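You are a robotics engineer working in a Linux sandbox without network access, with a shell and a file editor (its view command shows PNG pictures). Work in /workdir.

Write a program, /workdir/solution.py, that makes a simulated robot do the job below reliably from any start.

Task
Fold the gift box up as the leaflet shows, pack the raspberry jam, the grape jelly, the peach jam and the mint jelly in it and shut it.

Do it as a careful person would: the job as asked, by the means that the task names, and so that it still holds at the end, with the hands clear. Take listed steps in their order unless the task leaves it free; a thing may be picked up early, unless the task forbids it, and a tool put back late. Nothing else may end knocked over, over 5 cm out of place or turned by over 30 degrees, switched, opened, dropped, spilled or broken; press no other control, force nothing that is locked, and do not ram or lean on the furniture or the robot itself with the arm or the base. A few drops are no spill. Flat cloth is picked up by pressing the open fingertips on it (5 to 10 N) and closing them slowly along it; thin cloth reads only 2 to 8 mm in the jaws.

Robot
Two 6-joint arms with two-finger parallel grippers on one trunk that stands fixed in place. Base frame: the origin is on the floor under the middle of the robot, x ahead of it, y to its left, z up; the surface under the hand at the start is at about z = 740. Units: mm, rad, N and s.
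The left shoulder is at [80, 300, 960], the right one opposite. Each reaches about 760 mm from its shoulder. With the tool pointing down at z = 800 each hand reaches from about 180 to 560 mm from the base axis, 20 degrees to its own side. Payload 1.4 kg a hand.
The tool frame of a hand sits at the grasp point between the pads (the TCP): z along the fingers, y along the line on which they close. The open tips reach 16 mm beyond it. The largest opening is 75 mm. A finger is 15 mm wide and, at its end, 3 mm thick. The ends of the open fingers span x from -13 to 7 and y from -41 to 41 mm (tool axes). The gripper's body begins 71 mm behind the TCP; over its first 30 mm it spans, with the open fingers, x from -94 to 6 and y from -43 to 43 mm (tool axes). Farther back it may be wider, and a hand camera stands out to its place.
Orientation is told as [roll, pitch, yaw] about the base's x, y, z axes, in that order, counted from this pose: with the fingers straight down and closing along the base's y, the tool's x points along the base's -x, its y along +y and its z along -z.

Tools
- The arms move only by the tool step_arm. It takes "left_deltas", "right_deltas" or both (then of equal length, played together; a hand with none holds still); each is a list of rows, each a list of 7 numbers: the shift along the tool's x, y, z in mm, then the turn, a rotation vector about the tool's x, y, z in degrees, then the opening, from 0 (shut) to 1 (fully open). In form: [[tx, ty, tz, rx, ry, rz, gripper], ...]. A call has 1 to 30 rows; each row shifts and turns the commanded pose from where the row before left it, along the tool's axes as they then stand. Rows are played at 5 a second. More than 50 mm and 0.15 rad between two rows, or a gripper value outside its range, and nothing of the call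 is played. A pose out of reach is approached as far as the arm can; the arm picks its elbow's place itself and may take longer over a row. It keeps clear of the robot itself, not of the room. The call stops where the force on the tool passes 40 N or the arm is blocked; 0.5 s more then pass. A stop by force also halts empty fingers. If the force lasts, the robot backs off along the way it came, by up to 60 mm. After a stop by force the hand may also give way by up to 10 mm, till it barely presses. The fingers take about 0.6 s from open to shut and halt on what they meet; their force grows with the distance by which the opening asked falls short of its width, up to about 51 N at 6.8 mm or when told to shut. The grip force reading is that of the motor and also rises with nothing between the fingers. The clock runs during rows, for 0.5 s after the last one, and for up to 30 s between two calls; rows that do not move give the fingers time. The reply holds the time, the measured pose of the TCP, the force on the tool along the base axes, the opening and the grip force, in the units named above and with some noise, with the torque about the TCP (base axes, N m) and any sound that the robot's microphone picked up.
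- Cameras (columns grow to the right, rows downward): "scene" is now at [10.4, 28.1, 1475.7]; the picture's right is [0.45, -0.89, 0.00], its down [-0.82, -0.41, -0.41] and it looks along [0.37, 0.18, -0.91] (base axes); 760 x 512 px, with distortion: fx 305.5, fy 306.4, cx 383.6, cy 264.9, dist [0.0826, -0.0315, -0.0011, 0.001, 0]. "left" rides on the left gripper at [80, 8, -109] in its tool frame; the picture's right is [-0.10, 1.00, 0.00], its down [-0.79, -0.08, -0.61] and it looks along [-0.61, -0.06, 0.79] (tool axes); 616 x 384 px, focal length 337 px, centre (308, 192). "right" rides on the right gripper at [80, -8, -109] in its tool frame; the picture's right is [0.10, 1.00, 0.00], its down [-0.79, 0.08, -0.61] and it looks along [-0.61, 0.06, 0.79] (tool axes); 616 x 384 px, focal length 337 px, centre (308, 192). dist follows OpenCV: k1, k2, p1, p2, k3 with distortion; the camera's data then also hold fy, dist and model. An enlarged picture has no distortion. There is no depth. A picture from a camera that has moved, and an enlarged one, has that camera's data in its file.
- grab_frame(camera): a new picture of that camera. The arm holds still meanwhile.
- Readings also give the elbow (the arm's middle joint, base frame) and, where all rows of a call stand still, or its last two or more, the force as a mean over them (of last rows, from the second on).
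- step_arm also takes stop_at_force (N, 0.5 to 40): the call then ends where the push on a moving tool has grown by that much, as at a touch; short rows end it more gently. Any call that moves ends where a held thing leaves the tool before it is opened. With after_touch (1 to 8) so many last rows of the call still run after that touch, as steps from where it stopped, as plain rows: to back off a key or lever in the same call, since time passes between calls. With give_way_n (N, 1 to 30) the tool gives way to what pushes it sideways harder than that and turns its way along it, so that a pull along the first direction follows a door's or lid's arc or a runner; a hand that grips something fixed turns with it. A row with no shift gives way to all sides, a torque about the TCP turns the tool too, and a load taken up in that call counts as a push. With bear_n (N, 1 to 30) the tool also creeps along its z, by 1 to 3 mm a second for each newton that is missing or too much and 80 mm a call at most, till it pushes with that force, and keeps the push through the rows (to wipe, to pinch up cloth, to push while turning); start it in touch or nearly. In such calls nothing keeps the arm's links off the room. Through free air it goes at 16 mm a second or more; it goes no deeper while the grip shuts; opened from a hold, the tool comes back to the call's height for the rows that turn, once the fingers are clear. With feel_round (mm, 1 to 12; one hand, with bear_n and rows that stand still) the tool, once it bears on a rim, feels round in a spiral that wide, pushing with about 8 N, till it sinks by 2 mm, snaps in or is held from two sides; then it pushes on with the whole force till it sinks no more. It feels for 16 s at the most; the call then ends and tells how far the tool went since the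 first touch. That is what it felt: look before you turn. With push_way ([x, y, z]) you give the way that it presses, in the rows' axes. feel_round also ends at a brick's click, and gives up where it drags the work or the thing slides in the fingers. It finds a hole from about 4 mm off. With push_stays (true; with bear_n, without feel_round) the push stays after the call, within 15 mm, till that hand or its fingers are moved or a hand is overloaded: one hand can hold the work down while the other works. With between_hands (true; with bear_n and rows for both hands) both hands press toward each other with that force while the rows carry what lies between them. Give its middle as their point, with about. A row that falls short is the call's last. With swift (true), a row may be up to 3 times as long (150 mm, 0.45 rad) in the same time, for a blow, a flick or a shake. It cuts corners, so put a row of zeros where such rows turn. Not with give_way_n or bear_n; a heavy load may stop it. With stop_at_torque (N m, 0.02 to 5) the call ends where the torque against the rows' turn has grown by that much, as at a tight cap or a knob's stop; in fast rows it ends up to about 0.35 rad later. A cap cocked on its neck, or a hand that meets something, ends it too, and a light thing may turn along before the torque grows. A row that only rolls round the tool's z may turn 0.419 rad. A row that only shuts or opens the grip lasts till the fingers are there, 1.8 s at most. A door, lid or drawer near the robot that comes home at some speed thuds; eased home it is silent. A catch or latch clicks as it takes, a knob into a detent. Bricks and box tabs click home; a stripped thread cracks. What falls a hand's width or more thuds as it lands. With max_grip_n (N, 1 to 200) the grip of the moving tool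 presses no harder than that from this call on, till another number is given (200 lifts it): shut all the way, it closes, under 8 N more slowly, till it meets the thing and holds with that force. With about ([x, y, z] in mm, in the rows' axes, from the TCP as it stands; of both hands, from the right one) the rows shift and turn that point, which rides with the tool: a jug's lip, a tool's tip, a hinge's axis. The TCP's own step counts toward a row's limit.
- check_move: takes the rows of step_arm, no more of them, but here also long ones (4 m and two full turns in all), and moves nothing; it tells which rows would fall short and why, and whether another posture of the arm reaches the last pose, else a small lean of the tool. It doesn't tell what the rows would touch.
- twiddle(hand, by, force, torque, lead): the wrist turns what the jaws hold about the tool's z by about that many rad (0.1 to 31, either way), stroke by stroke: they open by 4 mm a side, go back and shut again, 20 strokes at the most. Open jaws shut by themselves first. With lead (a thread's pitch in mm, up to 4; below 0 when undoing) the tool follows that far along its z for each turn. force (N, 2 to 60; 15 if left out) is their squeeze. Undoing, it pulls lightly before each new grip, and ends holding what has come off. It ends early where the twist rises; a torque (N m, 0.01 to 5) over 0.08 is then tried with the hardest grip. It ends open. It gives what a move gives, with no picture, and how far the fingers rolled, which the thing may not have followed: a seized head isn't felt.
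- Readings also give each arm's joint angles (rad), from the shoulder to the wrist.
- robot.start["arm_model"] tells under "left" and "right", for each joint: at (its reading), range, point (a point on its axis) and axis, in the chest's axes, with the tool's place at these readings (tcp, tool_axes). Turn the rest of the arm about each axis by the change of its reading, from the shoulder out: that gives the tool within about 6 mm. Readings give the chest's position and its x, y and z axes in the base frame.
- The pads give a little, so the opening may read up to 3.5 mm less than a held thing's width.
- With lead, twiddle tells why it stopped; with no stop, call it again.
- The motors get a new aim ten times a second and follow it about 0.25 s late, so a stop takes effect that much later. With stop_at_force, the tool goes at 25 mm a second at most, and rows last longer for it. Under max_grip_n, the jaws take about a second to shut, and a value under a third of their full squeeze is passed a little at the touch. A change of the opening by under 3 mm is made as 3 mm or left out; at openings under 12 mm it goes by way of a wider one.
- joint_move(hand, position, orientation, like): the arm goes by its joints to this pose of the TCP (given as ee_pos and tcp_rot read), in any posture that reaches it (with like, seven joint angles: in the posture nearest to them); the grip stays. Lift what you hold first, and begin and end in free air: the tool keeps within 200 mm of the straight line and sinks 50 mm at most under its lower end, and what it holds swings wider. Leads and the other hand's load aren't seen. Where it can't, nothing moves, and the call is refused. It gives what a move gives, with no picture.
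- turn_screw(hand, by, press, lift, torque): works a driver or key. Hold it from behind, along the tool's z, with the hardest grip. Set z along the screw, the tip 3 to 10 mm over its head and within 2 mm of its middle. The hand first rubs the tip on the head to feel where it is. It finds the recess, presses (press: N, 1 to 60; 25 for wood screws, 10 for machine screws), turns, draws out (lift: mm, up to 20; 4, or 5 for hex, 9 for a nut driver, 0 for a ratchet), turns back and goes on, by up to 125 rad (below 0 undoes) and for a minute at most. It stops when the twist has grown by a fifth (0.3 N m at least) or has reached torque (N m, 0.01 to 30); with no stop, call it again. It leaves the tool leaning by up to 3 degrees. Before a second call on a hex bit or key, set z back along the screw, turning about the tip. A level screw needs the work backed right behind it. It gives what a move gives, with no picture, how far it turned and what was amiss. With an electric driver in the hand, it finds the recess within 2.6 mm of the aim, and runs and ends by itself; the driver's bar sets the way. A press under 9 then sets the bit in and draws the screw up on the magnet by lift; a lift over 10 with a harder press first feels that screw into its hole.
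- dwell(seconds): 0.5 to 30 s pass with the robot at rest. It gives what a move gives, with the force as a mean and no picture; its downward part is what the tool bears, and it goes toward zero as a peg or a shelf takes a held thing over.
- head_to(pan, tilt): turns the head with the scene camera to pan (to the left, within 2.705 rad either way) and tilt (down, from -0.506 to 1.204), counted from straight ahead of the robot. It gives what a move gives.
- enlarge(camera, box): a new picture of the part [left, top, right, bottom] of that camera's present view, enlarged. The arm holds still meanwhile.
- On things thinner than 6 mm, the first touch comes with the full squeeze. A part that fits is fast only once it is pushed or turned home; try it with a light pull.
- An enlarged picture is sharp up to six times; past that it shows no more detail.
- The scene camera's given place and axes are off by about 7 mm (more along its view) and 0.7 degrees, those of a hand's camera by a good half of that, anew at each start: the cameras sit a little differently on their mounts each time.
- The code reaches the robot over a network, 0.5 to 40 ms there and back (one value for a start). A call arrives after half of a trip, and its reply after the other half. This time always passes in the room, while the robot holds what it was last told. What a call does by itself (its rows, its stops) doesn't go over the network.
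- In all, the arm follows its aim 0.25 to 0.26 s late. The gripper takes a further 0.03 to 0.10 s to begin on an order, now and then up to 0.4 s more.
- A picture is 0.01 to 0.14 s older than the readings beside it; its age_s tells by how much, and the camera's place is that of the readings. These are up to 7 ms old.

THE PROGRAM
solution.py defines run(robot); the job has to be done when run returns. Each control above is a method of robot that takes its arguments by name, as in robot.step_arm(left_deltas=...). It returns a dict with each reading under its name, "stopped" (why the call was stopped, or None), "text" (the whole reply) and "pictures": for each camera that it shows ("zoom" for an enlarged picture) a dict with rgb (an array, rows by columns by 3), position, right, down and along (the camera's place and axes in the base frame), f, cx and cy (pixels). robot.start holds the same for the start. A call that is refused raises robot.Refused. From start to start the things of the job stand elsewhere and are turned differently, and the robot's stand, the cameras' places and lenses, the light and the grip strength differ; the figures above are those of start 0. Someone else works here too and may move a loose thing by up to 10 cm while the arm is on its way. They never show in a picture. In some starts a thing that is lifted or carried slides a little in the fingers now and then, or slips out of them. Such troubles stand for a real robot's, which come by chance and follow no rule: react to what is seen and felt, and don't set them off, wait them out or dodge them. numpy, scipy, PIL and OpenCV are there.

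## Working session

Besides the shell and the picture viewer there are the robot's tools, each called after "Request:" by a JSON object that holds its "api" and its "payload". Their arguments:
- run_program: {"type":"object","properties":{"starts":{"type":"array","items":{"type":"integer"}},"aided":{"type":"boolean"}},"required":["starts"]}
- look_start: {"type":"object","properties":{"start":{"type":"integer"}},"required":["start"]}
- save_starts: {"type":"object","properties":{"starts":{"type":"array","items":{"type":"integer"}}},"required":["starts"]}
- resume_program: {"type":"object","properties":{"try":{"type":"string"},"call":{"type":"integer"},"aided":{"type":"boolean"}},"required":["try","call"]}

Start 0 reads:
t: 0.0
left_ee_pos: [353.7, 297.1, 951.9]
left_tcp_rot: [0.003, -0.002, -0.002]
left_force: [0.3, 0.4, 0.5]
left_wrist_torque: [0.0, -0.02, -0.02]
left_finger_gap: 74.9
left_grip_force: 0.1
left_joint angles: [0.01, 0.255, 0.0, 1.649, 1.236, 1.574, 0.009]
left_elbow: [145.8, 298.9, 1215.9]
right_ee_pos: [290.0, -413.6, 980.0]
right_tcp_rot: [-0.007, 0.005, -0.002]
right_force: [-0.3, 0.7, -0.1]
right_wrist_torque: [0.0, 0.01, -0.01]
right_finger_gap: 74.9
right_grip_force: 0.1
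right_joint angles: [-0.387, 0.094, 0.0, 1.726, 1.321, 1.578, -0.387]
right_elbow: [101.9, -316.9, 1223.0]
chest position: [-0.1, -0.0, 959.9]
chest axes: [[1.0, 0.0, 0.0], [0.0, 1.0, 0.0], [0.0, 0.0, 1.0]]
head pan, tilt: [0.463, 1.148]
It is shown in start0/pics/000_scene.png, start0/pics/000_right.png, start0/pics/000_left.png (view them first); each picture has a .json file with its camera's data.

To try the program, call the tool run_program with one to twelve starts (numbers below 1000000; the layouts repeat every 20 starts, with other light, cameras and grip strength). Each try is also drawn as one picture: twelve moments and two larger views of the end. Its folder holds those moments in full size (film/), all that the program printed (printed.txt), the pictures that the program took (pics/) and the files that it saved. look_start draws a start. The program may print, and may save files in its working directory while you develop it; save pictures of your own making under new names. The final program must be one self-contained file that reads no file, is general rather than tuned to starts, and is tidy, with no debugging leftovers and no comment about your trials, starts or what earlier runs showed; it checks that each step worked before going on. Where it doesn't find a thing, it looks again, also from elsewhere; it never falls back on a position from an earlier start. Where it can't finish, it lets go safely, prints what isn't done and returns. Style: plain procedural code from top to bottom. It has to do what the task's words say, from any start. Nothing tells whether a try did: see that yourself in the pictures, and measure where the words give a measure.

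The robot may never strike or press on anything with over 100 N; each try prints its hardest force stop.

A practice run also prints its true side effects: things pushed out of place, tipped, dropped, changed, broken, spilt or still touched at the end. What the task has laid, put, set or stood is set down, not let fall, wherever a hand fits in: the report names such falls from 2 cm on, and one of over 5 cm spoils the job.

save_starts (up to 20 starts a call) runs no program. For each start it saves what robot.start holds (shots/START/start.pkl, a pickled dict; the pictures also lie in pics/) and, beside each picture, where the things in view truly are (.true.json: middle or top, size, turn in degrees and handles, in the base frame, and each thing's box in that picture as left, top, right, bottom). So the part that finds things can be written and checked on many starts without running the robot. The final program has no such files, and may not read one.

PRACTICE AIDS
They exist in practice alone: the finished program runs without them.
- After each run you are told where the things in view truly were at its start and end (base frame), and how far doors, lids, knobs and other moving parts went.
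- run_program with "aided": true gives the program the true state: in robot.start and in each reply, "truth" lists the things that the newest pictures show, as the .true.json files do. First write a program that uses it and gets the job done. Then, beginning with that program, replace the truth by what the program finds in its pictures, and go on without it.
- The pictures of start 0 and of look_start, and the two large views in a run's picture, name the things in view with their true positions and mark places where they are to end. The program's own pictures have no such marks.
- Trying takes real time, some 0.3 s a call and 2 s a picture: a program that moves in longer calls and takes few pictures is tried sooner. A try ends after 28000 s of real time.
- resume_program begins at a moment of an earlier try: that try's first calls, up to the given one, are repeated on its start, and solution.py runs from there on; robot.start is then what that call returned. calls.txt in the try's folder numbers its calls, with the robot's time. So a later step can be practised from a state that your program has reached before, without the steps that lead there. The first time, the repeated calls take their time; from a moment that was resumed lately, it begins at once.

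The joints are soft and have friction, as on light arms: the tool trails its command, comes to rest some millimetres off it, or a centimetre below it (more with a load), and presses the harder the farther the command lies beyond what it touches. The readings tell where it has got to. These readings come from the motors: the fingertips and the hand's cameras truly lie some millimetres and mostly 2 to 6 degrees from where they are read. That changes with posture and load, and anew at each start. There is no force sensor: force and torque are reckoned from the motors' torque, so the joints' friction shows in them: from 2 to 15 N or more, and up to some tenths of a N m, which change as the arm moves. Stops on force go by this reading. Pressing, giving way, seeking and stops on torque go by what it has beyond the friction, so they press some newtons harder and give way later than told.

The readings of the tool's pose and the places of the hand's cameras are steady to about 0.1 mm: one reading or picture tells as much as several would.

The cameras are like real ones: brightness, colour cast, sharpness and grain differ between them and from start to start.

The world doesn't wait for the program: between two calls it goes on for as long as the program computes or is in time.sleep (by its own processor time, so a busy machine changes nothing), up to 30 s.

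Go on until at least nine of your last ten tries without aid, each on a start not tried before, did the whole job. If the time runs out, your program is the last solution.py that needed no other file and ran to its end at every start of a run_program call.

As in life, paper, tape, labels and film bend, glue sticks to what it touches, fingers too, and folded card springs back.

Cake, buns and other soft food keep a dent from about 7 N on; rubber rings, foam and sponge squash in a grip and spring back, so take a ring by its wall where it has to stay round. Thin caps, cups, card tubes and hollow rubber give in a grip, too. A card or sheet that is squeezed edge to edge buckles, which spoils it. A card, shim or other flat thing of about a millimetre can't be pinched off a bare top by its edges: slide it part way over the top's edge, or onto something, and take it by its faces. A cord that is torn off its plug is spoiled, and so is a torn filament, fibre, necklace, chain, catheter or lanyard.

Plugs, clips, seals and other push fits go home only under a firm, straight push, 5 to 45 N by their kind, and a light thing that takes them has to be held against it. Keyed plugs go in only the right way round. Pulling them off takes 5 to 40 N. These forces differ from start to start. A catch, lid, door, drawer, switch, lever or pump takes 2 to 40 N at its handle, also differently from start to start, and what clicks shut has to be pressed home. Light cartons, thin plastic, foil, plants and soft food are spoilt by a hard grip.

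```bash
cd /workdir; ls -laR . | head -50; cat start0/pics/*.json; nproc; free -g; python3 -V
```

```text
.:
total 16
drwxr-xr-x  4 agent agent 4096 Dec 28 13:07 .
drwxr-xr-x 22 root  root  4096 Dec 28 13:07 ..
drwxr-xr-x  2 agent agent 4096 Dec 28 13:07 pics
drwxr-xr-x  3 agent agent 4096 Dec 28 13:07 start0

./pics:
total 8
drwxr-xr-x 2 agent agent 4096 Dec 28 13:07 .
drwxr-xr-x 4 agent agent 4096 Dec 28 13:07 ..

./start0:
total 12
drwxr-xr-x 3 agent agent 4096 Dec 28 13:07 .
drwxr-xr-x 4 agent agent 4096 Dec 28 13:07 ..
drwxr-xr-x 2 agent agent 4096 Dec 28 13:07 pics

./start0/pics:
total 1080
drwxr-xr-x 2 agent agent   4096 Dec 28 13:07 .
drwxr-xr-x 3 agent agent   4096 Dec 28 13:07 ..
-rw-r--r-- 1 agent agent    194 Jan  1  1970 000_left.json
-rw-r--r-- 1 agent agent 278182 Jan  1  1970 000_left.png
-rw-r--r-- 1 agent agent    197 Jan  1  1970 000_right.json
-rw-r--r-- 1 agent agent 266757 Jan  1  1970 000_right.png
-rw-r--r-- 1 agent agent    272 Jan  1  1970 000_scene.json
-rw-r--r-- 1 agent agent 533970 Jan  1  1970 000_scene.png
{"position": [273.8, 305.0, 1060.6], "right": [0.0997, 0.995, 0.0049], "down": [0.7861, -0.0818, 0.6127], "along": [0.61, -0.0572, -0.7902], "f": 337.3, "cx": 308.0, "cy": 192.0, "age_s": 0.107}{"position": [210.4, -419.5, 1089.9], "right": [-0.0962, 0.9953, -0.0054], "down": [0.7904, 0.0798, 0.6075], "along": [0.605, 0.0542, -0.7944], "f": 337.3, "cx": 308.0, "cy": 192.0, "age_s": 0.096}{"position": [10.4, 28.1, 1475.7], "right": [0.4463, -0.8949, 0.0], "down": [-0.8165, -0.4072, -0.4093], "along": [0.3663, 0.1827, -0.9124], "f": 305.5, "cx": 383.6, "cy": 264.9, "fy": 306.4, "dist": [0.0826, -0.0315, -0.0011, 0.001, 0], "model": "radial", "age_s": 0.113}2
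               total        used        free      shared  buff/cache   available
Mem:               3           0           3           0           0           3
Swap:              0           0           0
Python 3.13.15
```

View /workdir/start0/pics/000_scene.png

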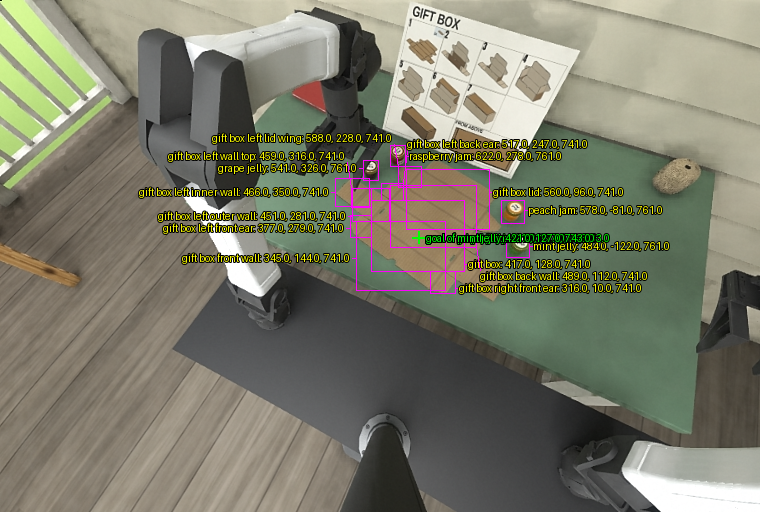

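View /workdir/start0/pics/000_left.png

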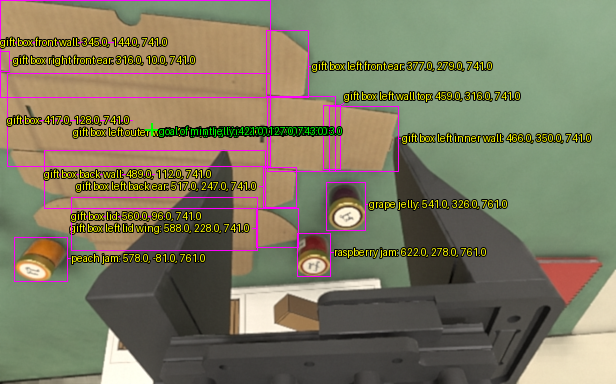

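View /workdir/start0/pics/000_right.png

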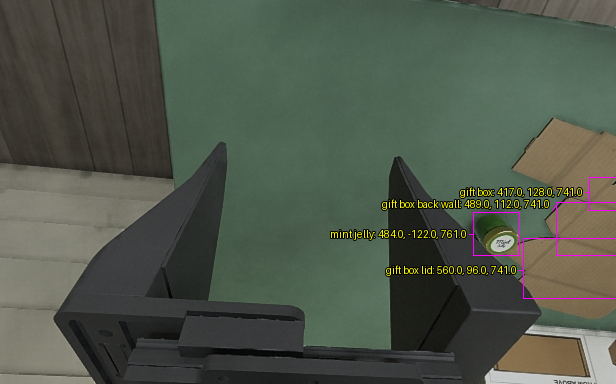

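```bash
cd /workdir; cat > solution.py <<'EOF'
import numpy as np
from PIL import Image
def run(robot):
    print({k:v for k,v in robot.start.items() if k not in('pictures',)})
    r=robot.enlarge(camera="scene",box=[380,0,590,180])
    print(r['text'])
    r=robot.enlarge(camera="scene",box=[385,10,495,100])
    r=robot.enlarge(camera="scene",box=[470,30,580,120])
    r=robot.enlarge(camera="scene",box=[385,80,495,170])
    r=robot.enlarge(camera="scene",box=[440,100,550,190])
    r=robot.enlarge(camera="scene",box=[320,140,540,310])
EOF
```

```text
(no output)
```

Request:
{"api": "run_program", "payload": {"starts": [0], "aided": true}}

```text
start 0: the program ran to its end; ended at 0 s after 6 calls; force stops 0; side effects: none; picture: runs/001_start0/film.png
truly, at the start (base frame, mm): gift box middle [417.0, 128.0, 741.0], turned -103.0 degrees; raspberry jam middle [622.0, 278.0, 761.0], turned -13.0 degrees; gift box inside top [421.0, 127.0, 743.0], turned -103.0 degrees; grape jelly middle [541.0, 326.0, 761.0], turned 118.0 degrees; peach jam middle [578.0, -81.0, 761.0], turned 57.0 degrees; mint jelly middle [484.0, -122.0, 761.0], turned 97.0 degrees; gift box left front ear middle [377.0, 279.0, 741.0], turned to -0.0 degrees (shut 90.0, open 0.0); gift box left outer wall middle [451.0, 281.0, 741.0], turned to -0.0 degrees (shut 90.0, open 0.0); gift box left wall top middle [459.0, 316.0, 741.0], turned to -0.0 degrees (shut 90.0, open 0.0); gift box left inner wall middle [466.0, 350.0, 741.0], turned to -0.0 degrees (shut 90.0, open 0.0); gift box front wall middle [345.0, 144.0, 741.0], turned to -0.0 degrees (shut 90.0, open 0.0); gift box left back ear middle [517.0, 247.0, 741.0], turned to 0.0 degrees (shut 90.0, open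 0.0); gift box back wall middle [489.0, 112.0, 741.0], turned to -0.0 degrees (shut 90.0, open 0.0); gift box left lid wing middle [588.0, 228.0, 741.0], turned to 0.0 degrees (shut 90.0, open 0.0); gift box lid middle [560.0, 96.0, 741.0], turned to -0.0 degrees (shut 90.0, open 0.0); gift box right front ear middle [316.0, 10.0, 741.0], turned to -0.0 degrees (shut 90.0, open 0.0)
truly, at the end (base frame, mm): gift box middle [417.0, 128.0, 741.0], turned -103.0 degrees; raspberry jam middle [622.0, 278.0, 761.0], turned -13.0 degrees; gift box inside top [421.0, 127.0, 743.0], turned -103.0 degrees; grape jelly middle [541.0, 326.0, 761.0], turned 118.0 degrees; peach jam middle [578.0, -81.0, 761.0], turned 57.0 degrees; mint jelly middle [484.0, -122.0, 761.0], turned 97.0 degrees; gift box left front ear middle [377.0, 279.0, 741.0], turned to -0.0 degrees (shut 90.0, open 0.0); gift box left outer wall middle [451.0, 281.0, 741.0], turned to -0.0 degrees (shut 90.0, open 0.0); gift box left wall top middle [459.0, 316.0, 741.0], turned to -0.0 degrees (shut 90.0, open 0.0); gift box left inner wall middle [466.0, 350.0, 741.0], turned to -0.0 degrees (shut 90.0, open 0.0); gift box front wall middle [345.0, 144.0, 741.0], turned to -0.0 degrees (shut 90.0, open 0.0); gift box left back ear middle [517.0, 247.0, 741.0], turned to 0.0 degrees (shut 90.0, open 0.0); gift box back wall middle [489.0, 112.0, 741.0], turned to -0.0 degrees (shut 90.0, open 0.0); gift box left lid wing middle [588.0, 228.0, 741.0], turned to 0.0 degrees (shut 90.0, open 0.0); gift box lid middle [560.0, 96.0, 741.0], turned to -0.0 degrees (shut 90.0, open 0.0); gift box right front ear middle [316.0, 10.0, 741.0], turned to -0.0 degrees (shut 90.0, open 0.0)
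truly, parts that move: gift box left front ear turns from 90 (shut) to 0 (open) degrees: -0 at the start, -0 to -0 on the way, -0 at the end; gift box left outer wall turns from 90 (shut) to 0 (open) degrees: -0 at the start, -0 to -0 on the way, -0 at the end; gift box left wall top turns from 90 (shut) to 0 (open) degrees: -0 at the start, -0 to -0 on the way, -0 at the end; gift box left inner wall turns from 90 (shut) to 0 (open) degrees: -0 at the start, -0 to -0 on the way, -0 at the end; gift box front wall turns from 90 (shut) to 0 (open) degrees: -0 at the start, -0 to -0 on the way, -0 at the end; gift box left back ear turns from 90 (shut) to 0 (open) degrees: 0 at the start, 0 to 0 on the way, 0 at the end; gift box back wall turns from 90 (shut) to 0 (open) degrees: -0 at the start, -0 to -0 on the way, -0 at the end; gift box left lid wing turns from 90 (shut) to 0 (open) degrees: 0 at the start, 0 to 0 on the way, 0 at the end
0, 741.0], 'handles': [[517.0, 259.0, 741.0]], 'moves': 'turns', 'axis': [0.98, -0.22, 0.0], 'pivot': [516.0, 229.0, 741.0], 'now': 0.0, 'shut_open': [90.0, 0.0]}, {'name': 'gift box back wall', 'centre': [489.0, 112.0, 741.0], 'moves': 'turns', 'axis': [-0.22, -0.98, 0.0], 'pivot': [457.0, 119.0, 741.0], 'now': -0.0, 'shut_open': [90.0, 0.0]}, {'name': 'gift box left lid wing', 'centre': [588.0, 228.0, 741.0], 'handles': [[603.0, 250.0, 741.0]], 'moves': 'turns', 'axis': [0.98, -0.22, 0.0], 'pivot': [583.0, 206.0, 741.0], 'now': 0.0, 'shut_open': [90.0, 0.0]}, {'name': 'gift box lid', 'centre': [560.0, 96.0, 741.0], 'moves': 'turns', 'axis': [-0.22, -0.98, 0.0], 'pivot': [521.0, 105.0, 741.0], 'now': -0.0, 'shut_open': [90.0, 0.0]}, {'name': 'gift box right front ear', 'centre': [316.0, 10.0, 741.0], 'handles': [[317.0, -2.0, 741.0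]], 'moves': 'turns', 'axis': [-0.98, 0.22, 0.0], 'pivot': [318.0, 28.0, 741.0], 'now': -0.0, 'shut_open': [90.0, 0.0]}], 'arm_model': {'left': {'at': [0.01082, 0.25412, 0.0, 1.64951, 1.23587, 1.57481, 0.0089], 'range': [[-2.58309, 3.01942], [-1.53589, 2.05949], [0.0, 0.0], [0.03491, 3.05433], [-1.53589, 1.53589], [0.03491, 3.10669], [-2.05949, 2.05949]], 'point': [[60.0, 300.0, -40.9], [80.0, 299.8, 0.0], [80.0, 299.8, 0.0], [146.4, 299.0, 255.5], [397.5, 296.3, 232.2], [437.2, 295.9, 158.2], [397.7, 296.5, 122.9]], 'axis': [[0.0, 0.0, -1.0], [0.0108, 0.9999, 0.0], [0.0, 0.0, 0.0], [0.0108, 0.9999, 0.0], [0.0108, 0.9999, 0.0], [0.9999, -0.0108, 0.0021], [-0.0021, -0.004, 1.0]], 'slides': [False, False, False, False, False, False, False], 'tcp': [354.0, 297.1, -8.2], 'tool_axes': [[-1.0, 0.0019, -0.0021], [0.0019, 1.0, 0.004], [0.0021, 0.004, -1.0]]}, 'right': {'at': [-0.38816, 0.09442, 0.0, 1.72683, 1.32191, 1.57865, -0.38729], 'range': [[-2.58309, 3.01942], [-1.53589, 2.05949], [0.0, 0.0], [0.03491, 3.05433], [-1.53589, 1.53589], [0.03491, 3.10669], [-2.05949, 2.05949]], 'point': [[60.0, -300.0, -40.9], [78.5, -307.5, 0.0], [78.5, -307.5, 0.0], [101.6, -317.0, 262.8], [335.0, -412.4, 260.2], [371.5, -427.3, 186.1], [334.8, -412.6, 150.9]], 'axis': [[0.0, 0.0, 1.0], [0.3784, 0.9256, 0.0], [0.0, 0.0, 0.0], [0.3784, 0.9256, 0.0], [0.3784, 0.9256, 0.0], [-0.9256, 0.3784, 0.0016], [-0.0044, -0.0067, -1.0]], 'slides': [False, False, False, False, False, False, False], 'tcp': [290.2, -413.5, 20.1], 'tool_axes': [[-1.0, 0.0009, 0.0044], [0.0008, 1.0, -0.0067], [-0.0044, -0.0067, -1.0]]}}}
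2.98 times; it has an f, cx and cy of its own
```

Request:
{"api": "save_starts", "payload": {"starts": [0,1,2,3,4,5,6,7,8,9,10,11,12,13,14,15,16,17,18,19]}}

```text
shots/0: start.pkl, pics/000_scene.true.json, pics/000_right.true.json, pics/000_left.true.json
shots/1: start.pkl, pics/000_scene.true.json, pics/000_right.true.json, pics/000_left.true.json
shots/2: start.pkl, pics/000_scene.true.json, pics/000_right.true.json, pics/000_left.true.json
shots/3: start.pkl, pics/000_scene.true.json, pics/000_right.true.json, pics/000_left.true.json
shots/4: start.pkl, pics/000_scene.true.json, pics/000_right.true.json, pics/000_left.true.json
shots/5: start.pkl, pics/000_scene.true.json, pics/000_right.true.json, pics/000_left.true.json
shots/6: start.pkl, pics/000_scene.true.json, pics/000_right.true.json, pics/000_left.true.json
shots/7: start.pkl, pics/000_scene.true.json, pics/000_right.true.json, pics/000_left.true.json
shots/8: start.pkl, pics/000_scene.true.json, pics/000_right.true.json, pics/000_left.true.json
shots/9: start.pkl, pics/000_scene.true.json, pics/000_right.true.json, pics/000_left.true.json
shots/10: start.pkl, pics/000_scene.true.json, pics/000_right.true.json, pics/000_left.true.json
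shots/11: start.pkl, pics/000_scene.true.json, pics/000_right.true.json, pics/000_left.true.json
shots/12: start.pkl, pics/000_scene.true.json, pics/000_right.true.json, pics/000_left.true.json
shots/13: start.pkl, pics/000_scene.true.json, pics/000_right.true.json, pics/000_left.true.json
shots/14: start.pkl, pics/000_scene.true.json, pics/000_right.true.json, pics/000_left.true.json
shots/15: start.pkl, pics/000_scene.true.json, pics/000_right.true.json, pics/000_left.true.json
shots/16: start.pkl, pics/000_scene.true.json, pics/000_right.true.json, pics/000_left.true.json
shots/17: start.pkl, pics/000_scene.true.json, pics/000_right.true.json, pics/000_left.true.json
shots/18: start.pkl, pics/000_scene.true.json, pics/000_right.true.json, pics/000_left.true.json
shots/19: start.pkl, pics/000_scene.true.json, pics/000_right.true.json, pics/000_left.true.json
```

```bash
cd /workdir; ls -R runs/001_start0 shots/0; cat runs/001_start0/printed.txt | head -c 6000; echo; cat runs/001_start0/calls.txt; python3 -c "
import json
for f in ['scene','left','right']:
    d=json.load(open('shots/0/pics/000_%s.true.json'%f))
    print(f)
    for t in (d if isinstance(d,list) else d.values()): print(t)
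"
```

```text
runs/001_start0:
calls.txt
film
film.png
pics
printed.txt
solution.py

runs/001_start0/film:
00_0s.png
01_0s.png
02_0s.png
03_0s.png
04_0s.png
05_0s.png
06_0s.png
07_0s.png
08_0s.png
09_0s.png
10_0s.png
11_0s.png

runs/001_start0/pics:
000_left.json
000_left.png
000_right.json
000_right.png
000_scene.json
000_scene.png
001_zoom.json
001_zoom.png
002_zoom.json
002_zoom.png
003_zoom.json
003_zoom.png
004_zoom.json
004_zoom.png
005_zoom.json
005_zoom.png
006_zoom.json
006_zoom.png

shots/0:
pics
start.pkl

shots/0/pics:
000_left.json
000_left.png
000_left.true.json
000_right.json
000_right.png
000_right.true.json
000_scene.json
000_scene.png
000_scene.true.json
{'stopped': None, 'text': 't: 0.0\nleft_ee_pos: [353.7, 297.1, 951.9]\nleft_tcp_rot: [0.003, -0.002, -0.002]\nleft_force: [0.3, 0.4, 0.5]\nleft_wrist_torque: [0.0, -0.02, -0.02]\nleft_finger_gap: 74.9\nleft_grip_force: 0.1\nleft_joint angles: [0.01, 0.255, 0.0, 1.649, 1.236, 1.574, 0.009]\nleft_elbow: [145.8, 298.9, 1215.9]\nright_ee_pos: [290.0, -413.6, 980.0]\nright_tcp_rot: [-0.007, 0.005, -0.002]\nright_force: [-0.3, 0.7, -0.1]\nright_wrist_torque: [0.0, 0.01, -0.01]\nright_finger_gap: 74.9\nright_grip_force: 0.1\nright_joint angles: [-0.387, 0.094, 0.0, 1.726, 1.321, 1.578, -0.387]\nright_elbow: [101.9, -316.9, 1223.0]\nchest position: [-0.1, -0.0, 959.9]\nchest axes: [[1.0, 0.0, 0.0], [0.0, 1.0, 0.0], [0.0, 0.0, 1.0]]\nhead pan, tilt: [0.463, 1.148]', 't': 0.0, 'left_ee_pos': [353.7, 297.1, 951.9], 'left_tcp_rot': [0.003, -0.002, -0.002], 'left_force': [0.3, 0.4, 0.5], 'left_wrist_torque': [0.0, -0.02, -0.02], 'left_finger_gap': 74.9, 'left_grip_force': 0.1, 'left_joint angles': [0.01, 0.255, 0.0, 1.649, 1.236, 1.574, 0.009], 'left_elbow': [145.8, 298.9, 1215.9], 'right_ee_pos': [290.0, -413.6, 980.0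], 'right_tcp_rot': [-0.007, 0.005, -0.002], 'right_force': [-0.3, 0.7, -0.1], 'right_wrist_torque': [0.0, 0.01, -0.01], 'right_finger_gap': 74.9, 'right_grip_force': 0.1, 'right_joint angles': [-0.387, 0.094, 0.0, 1.726, 1.321, 1.578, -0.387], 'right_elbow': [101.9, -316.9, 1223.0], 'chest position': [-0.1, -0.0, 959.9], 'chest axes': [[1.0, 0.0, 0.0], [0.0, 1.0, 0.0], [0.0, 0.0, 1.0]], 'head pan, tilt': [0.463, 1.148], 'truth': [{'name': 'gift box', 'centre': [417.0, 128.0, 741.0], 'size': [246.0, 83.0, 3.0], 'yaw': -103.0, 'tilt': 0, 'foot_top_z': [740.0, 743.0]}, {'name': 'raspberry jam', 'centre': [622.0, 278.0, 761.0], 'size': [43.0, 43.0, 42.0], 'yaw': -13.0, 'tilt': 0, 'foot_top_z': [740.0, 782.0]}, {'name': 'gift box inside', 'top': [421.0, 127.0, 743.0], 'size': [202.0, 56.0], 'yaw': -103.0}, {'name': 'grape jelly', 'centre': [541.0, 326.0, 761.0], 'size': [43.0, 43.0, 42.0], 'yaw': 118.0, 'tilt': 0, 'foot_top_z': [740.0, 782.0]}, {'name': 'peach jam', 'centre': [578.0, -81.0, 761.0], 'size': [43.0, 43.0, 42.0], 'yaw': 57.0, 'tilt': 0, 'foot_top_z': [740.0, 782.0]}, {'name': 'mint jelly', 'centre': [484.0, -122.0, 761.0], 'size': [43.0, 43.0, 42.0], 'yaw': 97.0, 'tilt': 0, 'foot_top_z': [740.0, 782.0]}, {'name': 'gift box left front ear', 'centre': [377.0, 279.0, 741.0], 'handles': [[382.0, 289.0, 741.0]], 'moves': 'turns', 'axis': [0.98, -0.22, 0.0], 'pivot': [370.0, 262.0, 741.0], 'now': -0.0, 'shut_open': [90.0, 0.0]}, {'name': 'gift box left outer wall', 'centre': [451.0, 281.0, 741.0], 'moves': 'turns', 'axis': [0.98, -0.22, 0.0], 'pivot': [444.0, 249.0, 741.0], 'now': -0.0, 'shut_open': [90.0, 0.0]}, {'name': 'gift box left wall top', 'centre': [459.0, 316.0, 741.0], 'moves': 'turns', 'axis': [0.98, -0.22, 0.0], 'pivot': [458.0, 312.0, 741.0], 'now': -0.0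, 'shut_open': [90.0, 0.0]}, {'name': 'gift box left inner wall', 'centre': [466.0, 350.0, 741.0], 'handles': [[472.0, 373.0, 741.0]], 'moves': 'turns', 'axis': [0.98, -0.22, 0.0], 'pivot': [460.0, 319.0, 741.0], 'now': -0.0, 'shut_open': [90.0, 0.0]}, {'name': 'gift box front wall', 'centre': [345.0, 144.0, 741.0], 'moves': 'turns', 'axis': [0.22, 0.98, 0.0], 'pivot': [376.0, 137.0, 741.0], 'now': -0.0, 'shut_open': [90.0, 0.0]}, {'name': 'gift box left back ear', 'centre': [517.0, 247.0, 741.0], 'handles': [[517.0, 259.0, 741.0]], 'moves': 'turns', 'axis': [0.98, -0.22, 0.0], 'pivot': [516.0, 229.0, 741.0], 'now': 0.0, 'shut_open': [90.0, 0.0]}, {'name': 'gift box back wall', 'centre': [489.0, 112.0, 741.0], 'moves': 'turns', 'axis': [-0.22, -0.98, 0.0], 'pivot': [457.0, 119.0, 741.0], 'now': -0.0, 'shut_open': [90.0, 0.0]}, {'name': 'gift box left lid wing', 'centre': [588.0, 228.0, 741.0], 'handles': [[603.0, 250.0, 741.0]], 'moves': 'turns', 'axis': [0.98, -0.22, 0.0], 'pivot': [583.0, 206.0, 741.0], 'now': 0.0, 'shut_open': [90.0, 0.0]}, {'name': 'gift box lid', 'centre': [560.0, 96.0, 741.0], 'moves': 'turns', 'axis': [-0.22, -0.98, 0.0], 'pivot': [521.0, 105.0, 741.0], 'now': -0.0, 'shut_open': [90.0, 0.0]}, {'name': 'gift box right front ear', 'centre': [316.0, 10.0, 741.0], 'handles': [[317.0, -2.0, 741.0]], 'moves': 'turns', 'axis': [-0.98, 0.22, 0.0], 'pivot': [318.0, 28.0, 741.0], 'now': -0.0, 'shut_open': [90.0, 0.0]}], 'arm_model': {'left': {'at': [0.01082, 0.25412, 0.0, 1.64951, 1.23587, 1.57481, 0.0089], 'range': [[-2.58309, 3.01942], [-1.53589, 2.05949], [0.0, 0.0], [0.03491, 3.05433], [-1.53589, 1.53589], [0.03491, 3.10669], [-2.05949, 2.05949]], 'point': [[60.0, 300.0, -40.9], [80.0, 299.8, 0.0], [80.0, 299.8, 0.0], [146.4, 299.0, 255.5], [397.5, 296.3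, 232.2], [437.2, 295.9, 158.2], [397.7, 296.5, 122.9]], 'axis': [[0.0, 0.0, -1.0], [0.0108, 0.9999, 0.0], [0.0, 0.0, 0.0], [0.0108, 0.9999, 0.0], [0.0108, 0.9999, 0.0], [0.9999, -0.0108, 0.0021], [-0.0021, -0.004, 1.0]], 'slides': [False, False, False, False, False, False, False], 'tcp': [354.0, 297.1, -8.2], 'tool_axes': [[-1.0, 0.0019, -0.0021], [0.0019, 1.0, 0.004], [0.0021, 0.004, -1.0]]}, 'right': {'at': [-0.38816, 0.09442, 0.0, 1.72683, 1.32191, 1.57865, -0.38729], 'range': [[-2.58309, 3.01942], [-1.53589, 2.05949], [0.0, 0.0], [0.03491, 3.05433], [-1.53589, 1.53589], [0.03491, 3.10669], [-2.05949, 2.05949]], 'point': [[60.0, -300.0, -40.9], [78.5, -307.5, 0.0], [78.5, -307.5, 0.0], [101.6, -317.0, 262.8], [335.0, -412.4, 260.2], [371.5, -427.3, 186.1], [334.8, -412.6, 150.9]], 'axis': [[0.0, 0.0, 1.0], [0.3784, 0.9256, 0.0], [0.0, 0.0, 0.0], [0.3784, 0.9256, 0.0], [0.3784, 0.9256, 0.0], [-0.9256, 0.3784, 0.0016], [-0.0044, -0.0067, -1.0]], 'slides': [False, False, False, False, False, False, False], 'tcp': [290.2, -413.5, 20.1], 'tool_axes': [[-1.0, 0.0009, 0.0044], [0.0008, 1.0, -0.0067], [-0.0044, -0.0067, -1.0]]}}}
2.98 times; it has an f, cx and cy of its own

1 0.1 s enlarge
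2 0.1 s enlarge
3 0.1 s enlarge
4 0.2 s enlarge
5 0.2 s enlarge
6 0.2 s enlarge
scene
0.0
[{'name': 'gift box', 'centre': [417.0, 128.0, 741.0], 'size': [246.0, 83.0, 3.0], 'yaw': -103.0, 'tilt': 0, 'foot_top_z': [740.0, 743.0], 'box': [371, 200, 464, 271]}, {'name': 'raspberry jam', 'centre': [622.0, 278.0, 761.0], 'size': [43.0, 43.0, 42.0], 'yaw': -13.0, 'tilt': 0, 'foot_top_z': [740.0, 782.0], 'box': [390, 145, 405, 166]}, {'name': 'gift box inside', 'top': [421.0, 127.0, 743.0], 'size': [202.0, 56.0], 'yaw': -103.0}, {'name': 'grape jelly', 'centre': [541.0, 326.0, 761.0], 'size': [43.0, 43.0, 42.0], 'yaw': 118.0, 'tilt': 0, 'foot_top_z': [740.0, 782.0], 'box': [363, 160, 378, 180]}, {'name': 'peach jam', 'centre': [578.0, -81.0, 761.0], 'size': [43.0, 43.0, 42.0], 'yaw': 57.0, 'tilt': 0, 'foot_top_z': [740.0, 782.0], 'box': [501, 200, 524, 223]}, {'name': 'mint jelly', 'centre': [484.0, -122.0, 761.0], 'size': [43.0, 43.0, 42.0], 'yaw': 97.0, 'tilt': 0, 'foot_top_z': [740.0, 782.0], 'box': [506, 235, 529, 257]}, {'name': 'gift box left front ear', 'centre': [377.0, 279.0, 741.0], 'handles': [[382.0, 289.0, 741.0]], 'moves': 'turns', 'axis': [0.98, -0.22, 0.0], 'pivot': [370.0, 262.0, 741.0], 'now': -0.0, 'shut_open': [90.0, 0.0], 'box': [350, 215, 371, 237]}, {'name': 'gift box left outer wall', 'centre': [451.0, 281.0, 741.0], 'moves': 'turns', 'axis': [0.98, -0.22, 0.0], 'pivot': [444.0, 249.0, 741.0], 'now': -0.0, 'shut_open': [90.0, 0.0], 'box': [352, 188, 389, 221]}, {'name': 'gift box left wall top', 'centre': [459.0, 316.0, 741.0], 'moves': 'turns', 'axis': [0.98, -0.22, 0.0], 'pivot': [458.0, 312.0, 741.0], 'now': -0.0, 'shut_open': [90.0, 0.0], 'box': [351, 188, 371, 207]}, {'name': 'gift box left inner wall', 'centre': [466.0, 350.0, 741.0], 'handles': [[472.0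, 373.0, 741.0]], 'moves': 'turns', 'axis': [0.98, -0.22, 0.0], 'pivot': [460.0, 319.0, 741.0], 'now': -0.0, 'shut_open': [90.0, 0.0], 'box': [335, 178, 369, 206]}, {'name': 'gift box front wall', 'centre': [345.0, 144.0, 741.0], 'moves': 'turns', 'axis': [0.22, 0.98, 0.0], 'pivot': [376.0, 137.0, 741.0], 'now': -0.0, 'shut_open': [90.0, 0.0], 'box': [356, 221, 445, 290]}, {'name': 'gift box left back ear', 'centre': [517.0, 247.0, 741.0], 'handles': [[517.0, 259.0, 741.0]], 'moves': 'turns', 'axis': [0.98, -0.22, 0.0], 'pivot': [516.0, 229.0, 741.0], 'now': 0.0, 'shut_open': [90.0, 0.0], 'box': [381, 183, 403, 200]}, {'name': 'gift box back wall', 'centre': [489.0, 112.0, 741.0], 'moves': 'turns', 'axis': [-0.22, -0.98, 0.0], 'pivot': [457.0, 119.0, 741.0], 'now': -0.0, 'shut_open': [90.0, 0.0], 'box': [390, 185, 476, 247]}, {'name': 'gift box left lid wing', 'centre': [588.0, 228.0, 741.0], 'handles': [[603.0, 250.0, 741.0]], 'moves': 'turns', 'axis': [0.98, -0.22, 0.0], 'pivot': [583.0, 206.0, 741.0], 'now': 0.0, 'shut_open': [90.0, 0.0], 'box': [398, 166, 421, 187]}, {'name': 'gift box lid', 'centre': [560.0, 96.0, 741.0], 'moves': 'turns', 'axis': [-0.22, -0.98, 0.0], 'pivot': [521.0, 105.0, 741.0], 'now': -0.0, 'shut_open': [90.0, 0.0], 'box': [406, 169, 489, 229]}, {'name': 'gift box right front ear', 'centre': [316.0, 10.0, 741.0], 'handles': [[317.0, -2.0, 741.0]], 'moves': 'turns', 'axis': [-0.98, 0.22, 0.0], 'pivot': [318.0, 28.0, 741.0], 'now': -0.0, 'shut_open': [90.0, 0.0], 'box': [430, 271, 455, 293]}]
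left
0.0
[{'name': 'gift box', 'centre': [417.0, 128.0, 741.0], 'size': [246.0, 83.0, 3.0], 'yaw': -103.0, 'tilt': 0, 'foot_top_z': [740.0, 743.0], 'box': [7, 73, 270, 166]}, {'name': 'raspberry jam', 'centre': [622.0, 278.0, 761.0], 'size': [43.0, 43.0, 42.0], 'yaw': -13.0, 'tilt': 0, 'foot_top_z': [740.0, 782.0], 'box': [297, 233, 330, 276]}, {'name': 'gift box inside', 'top': [421.0, 127.0, 743.0], 'size': [202.0, 56.0], 'yaw': -103.0}, {'name': 'grape jelly', 'centre': [541.0, 326.0, 761.0], 'size': [43.0, 43.0, 42.0], 'yaw': 118.0, 'tilt': 0, 'foot_top_z': [740.0, 782.0], 'box': [326, 182, 365, 230]}, {'name': 'peach jam', 'centre': [578.0, -81.0, 761.0], 'size': [43.0, 43.0, 42.0], 'yaw': 57.0, 'tilt': 0, 'foot_top_z': [740.0, 782.0], 'box': [14, 237, 67, 281]}, {'name': 'mint jelly', 'centre': [484.0, -122.0, 761.0], 'size': [43.0, 43.0, 42.0], 'yaw': 97.0, 'tilt': 0, 'foot_top_z': [740.0, 782.0]}, {'name': 'gift box left front ear', 'centre': [377.0, 279.0, 741.0], 'handles': [[382.0, 289.0, 741.0]], 'moves': 'turns', 'axis': [0.98, -0.22, 0.0], 'pivot': [370.0, 262.0, 741.0], 'now': -0.0, 'shut_open': [90.0, 0.0], 'box': [266, 30, 308, 97]}, {'name': 'gift box left outer wall', 'centre': [451.0, 281.0, 741.0], 'moves': 'turns', 'axis': [0.98, -0.22, 0.0], 'pivot': [444.0, 249.0, 741.0], 'now': -0.0, 'shut_open': [90.0, 0.0], 'box': [267, 96, 335, 171]}, {'name': 'gift box left wall top', 'centre': [459.0, 316.0, 741.0], 'moves': 'turns', 'axis': [0.98, -0.22, 0.0], 'pivot': [458.0, 312.0, 741.0], 'now': -0.0, 'shut_open': [90.0, 0.0], 'box': [323, 105, 340, 169]}, {'name': 'gift box left inner wall', 'centre': [466.0, 350.0, 741.0], 'handles': [[472.0, 373.0, 741.0]], 'moves': 'turns', 'axis': [0.98, -0.22, 0.0], 'pivot': [460.0, 319.0, 741.0], 'now': -0.0, 'shut_open':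 [90.0, 0.0], 'box': [329, 106, 398, 171]}, {'name': 'gift box front wall', 'centre': [345.0, 144.0, 741.0], 'moves': 'turns', 'axis': [0.22, 0.98, 0.0], 'pivot': [376.0, 137.0, 741.0], 'now': -0.0, 'shut_open': [90.0, 0.0], 'box': [0, 0, 270, 97]}, {'name': 'gift box left back ear', 'centre': [517.0, 247.0, 741.0], 'handles': [[517.0, 259.0, 741.0]], 'moves': 'turns', 'axis': [0.98, -0.22, 0.0], 'pivot': [516.0, 229.0, 741.0], 'now': 0.0, 'shut_open': [90.0, 0.0], 'box': [263, 167, 296, 207]}, {'name': 'gift box back wall', 'centre': [489.0, 112.0, 741.0], 'moves': 'turns', 'axis': [-0.22, -0.98, 0.0], 'pivot': [457.0, 119.0, 741.0], 'now': -0.0, 'shut_open': [90.0, 0.0], 'box': [44, 150, 265, 208]}, {'name': 'gift box left lid wing', 'centre': [588.0, 228.0, 741.0], 'handles': [[603.0, 250.0, 741.0]], 'moves': 'turns', 'axis': [0.98, -0.22, 0.0], 'pivot': [583.0, 206.0, 741.0], 'now': 0.0, 'shut_open': [90.0, 0.0], 'box': [256, 208, 298, 247]}, {'name': 'gift box lid', 'centre': [560.0, 96.0, 741.0], 'moves': 'turns', 'axis': [-0.22, -0.98, 0.0], 'pivot': [521.0, 105.0, 741.0], 'now': -0.0, 'shut_open': [90.0, 0.0], 'box': [71, 197, 257, 250]}, {'name': 'gift box right front ear', 'centre': [316.0, 10.0, 741.0], 'handles': [[317.0, -2.0, 741.0]], 'moves': 'turns', 'axis': [-0.98, 0.22, 0.0], 'pivot': [318.0, 28.0, 741.0], 'now': -0.0, 'shut_open': [90.0, 0.0], 'box': [0, 51, 9, 71]}]
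right
0.0
[{'name': 'gift box', 'centre': [417.0, 128.0, 741.0], 'size': [246.0, 83.0, 3.0], 'yaw': -103.0, 'tilt': 0, 'foot_top_z': [740.0, 743.0], 'box': [589, 177, 616, 210]}, {'name': 'raspberry jam', 'centre': [622.0, 278.0, 761.0], 'size': [43.0, 43.0, 42.0], 'yaw': -13.0, 'tilt': 0, 'foot_top_z': [740.0, 782.0]}, {'name': 'gift box inside', 'top': [421.0, 127.0, 743.0], 'size': [202.0, 56.0], 'yaw': -103.0}, {'name': 'grape jelly', 'centre': [541.0, 326.0, 761.0], 'size': [43.0, 43.0, 42.0], 'yaw': 118.0, 'tilt': 0, 'foot_top_z': [740.0, 782.0]}, {'name': 'peach jam', 'centre': [578.0, -81.0, 761.0], 'size': [43.0, 43.0, 42.0], 'yaw': 57.0, 'tilt': 0, 'foot_top_z': [740.0, 782.0]}, {'name': 'mint jelly', 'centre': [484.0, -122.0, 761.0], 'size': [43.0, 43.0, 42.0], 'yaw': 97.0, 'tilt': 0, 'foot_top_z': [740.0, 782.0], 'box': [473, 212, 519, 255]}, {'name': 'gift box left front ear', 'centre': [377.0, 279.0, 741.0], 'handles': [[382.0, 289.0, 741.0]], 'moves': 'turns', 'axis': [0.98, -0.22, 0.0], 'pivot': [370.0, 262.0, 741.0], 'now': -0.0, 'shut_open': [90.0, 0.0]}, {'name': 'gift box left outer wall', 'centre': [451.0, 281.0, 741.0], 'moves': 'turns', 'axis': [0.98, -0.22, 0.0], 'pivot': [444.0, 249.0, 741.0], 'now': -0.0, 'shut_open': [90.0, 0.0]}, {'name': 'gift box left wall top', 'centre': [459.0, 316.0, 741.0], 'moves': 'turns', 'axis': [0.98, -0.22, 0.0], 'pivot': [458.0, 312.0, 741.0], 'now': -0.0, 'shut_open': [90.0, 0.0]}, {'name': 'gift box left inner wall', 'centre': [466.0, 350.0, 741.0], 'handles': [[472.0, 373.0, 741.0]], 'moves': 'turns', 'axis': [0.98, -0.22, 0.0], 'pivot': [460.0, 319.0, 741.0], 'now': -0.0, 'shut_open': [90.0, 0.0]}, {'name': 'gift box front wall', 'centre': [345.0, 144.0, 741.0], 'moves': 'turns', 'axis': [0.22, 0.98, 0.0], 'pivot':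 [376.0, 137.0, 741.0], 'now': -0.0, 'shut_open': [90.0, 0.0]}, {'name': 'gift box left back ear', 'centre': [517.0, 247.0, 741.0], 'handles': [[517.0, 259.0, 741.0]], 'moves': 'turns', 'axis': [0.98, -0.22, 0.0], 'pivot': [516.0, 229.0, 741.0], 'now': 0.0, 'shut_open': [90.0, 0.0]}, {'name': 'gift box back wall', 'centre': [489.0, 112.0, 741.0], 'moves': 'turns', 'axis': [-0.22, -0.98, 0.0], 'pivot': [457.0, 119.0, 741.0], 'now': -0.0, 'shut_open': [90.0, 0.0], 'box': [556, 202, 616, 255]}, {'name': 'gift box left lid wing', 'centre': [588.0, 228.0, 741.0], 'handles': [[603.0, 250.0, 741.0]], 'moves': 'turns', 'axis': [0.98, -0.22, 0.0], 'pivot': [583.0, 206.0, 741.0], 'now': 0.0, 'shut_open': [90.0, 0.0]}, {'name': 'gift box lid', 'centre': [560.0, 96.0, 741.0], 'moves': 'turns', 'axis': [-0.22, -0.98, 0.0], 'pivot': [521.0, 105.0, 741.0], 'now': -0.0, 'shut_open': [90.0, 0.0], 'box': [523, 238, 616, 298]}, {'name': 'gift box right front ear', 'centre': [316.0, 10.0, 741.0], 'handles': [[317.0, -2.0, 741.0]], 'moves': 'turns', 'axis': [-0.98, 0.22, 0.0], 'pivot': [318.0, 28.0, 741.0], 'now': -0.0, 'shut_open': [90.0, 0.0]}]
```

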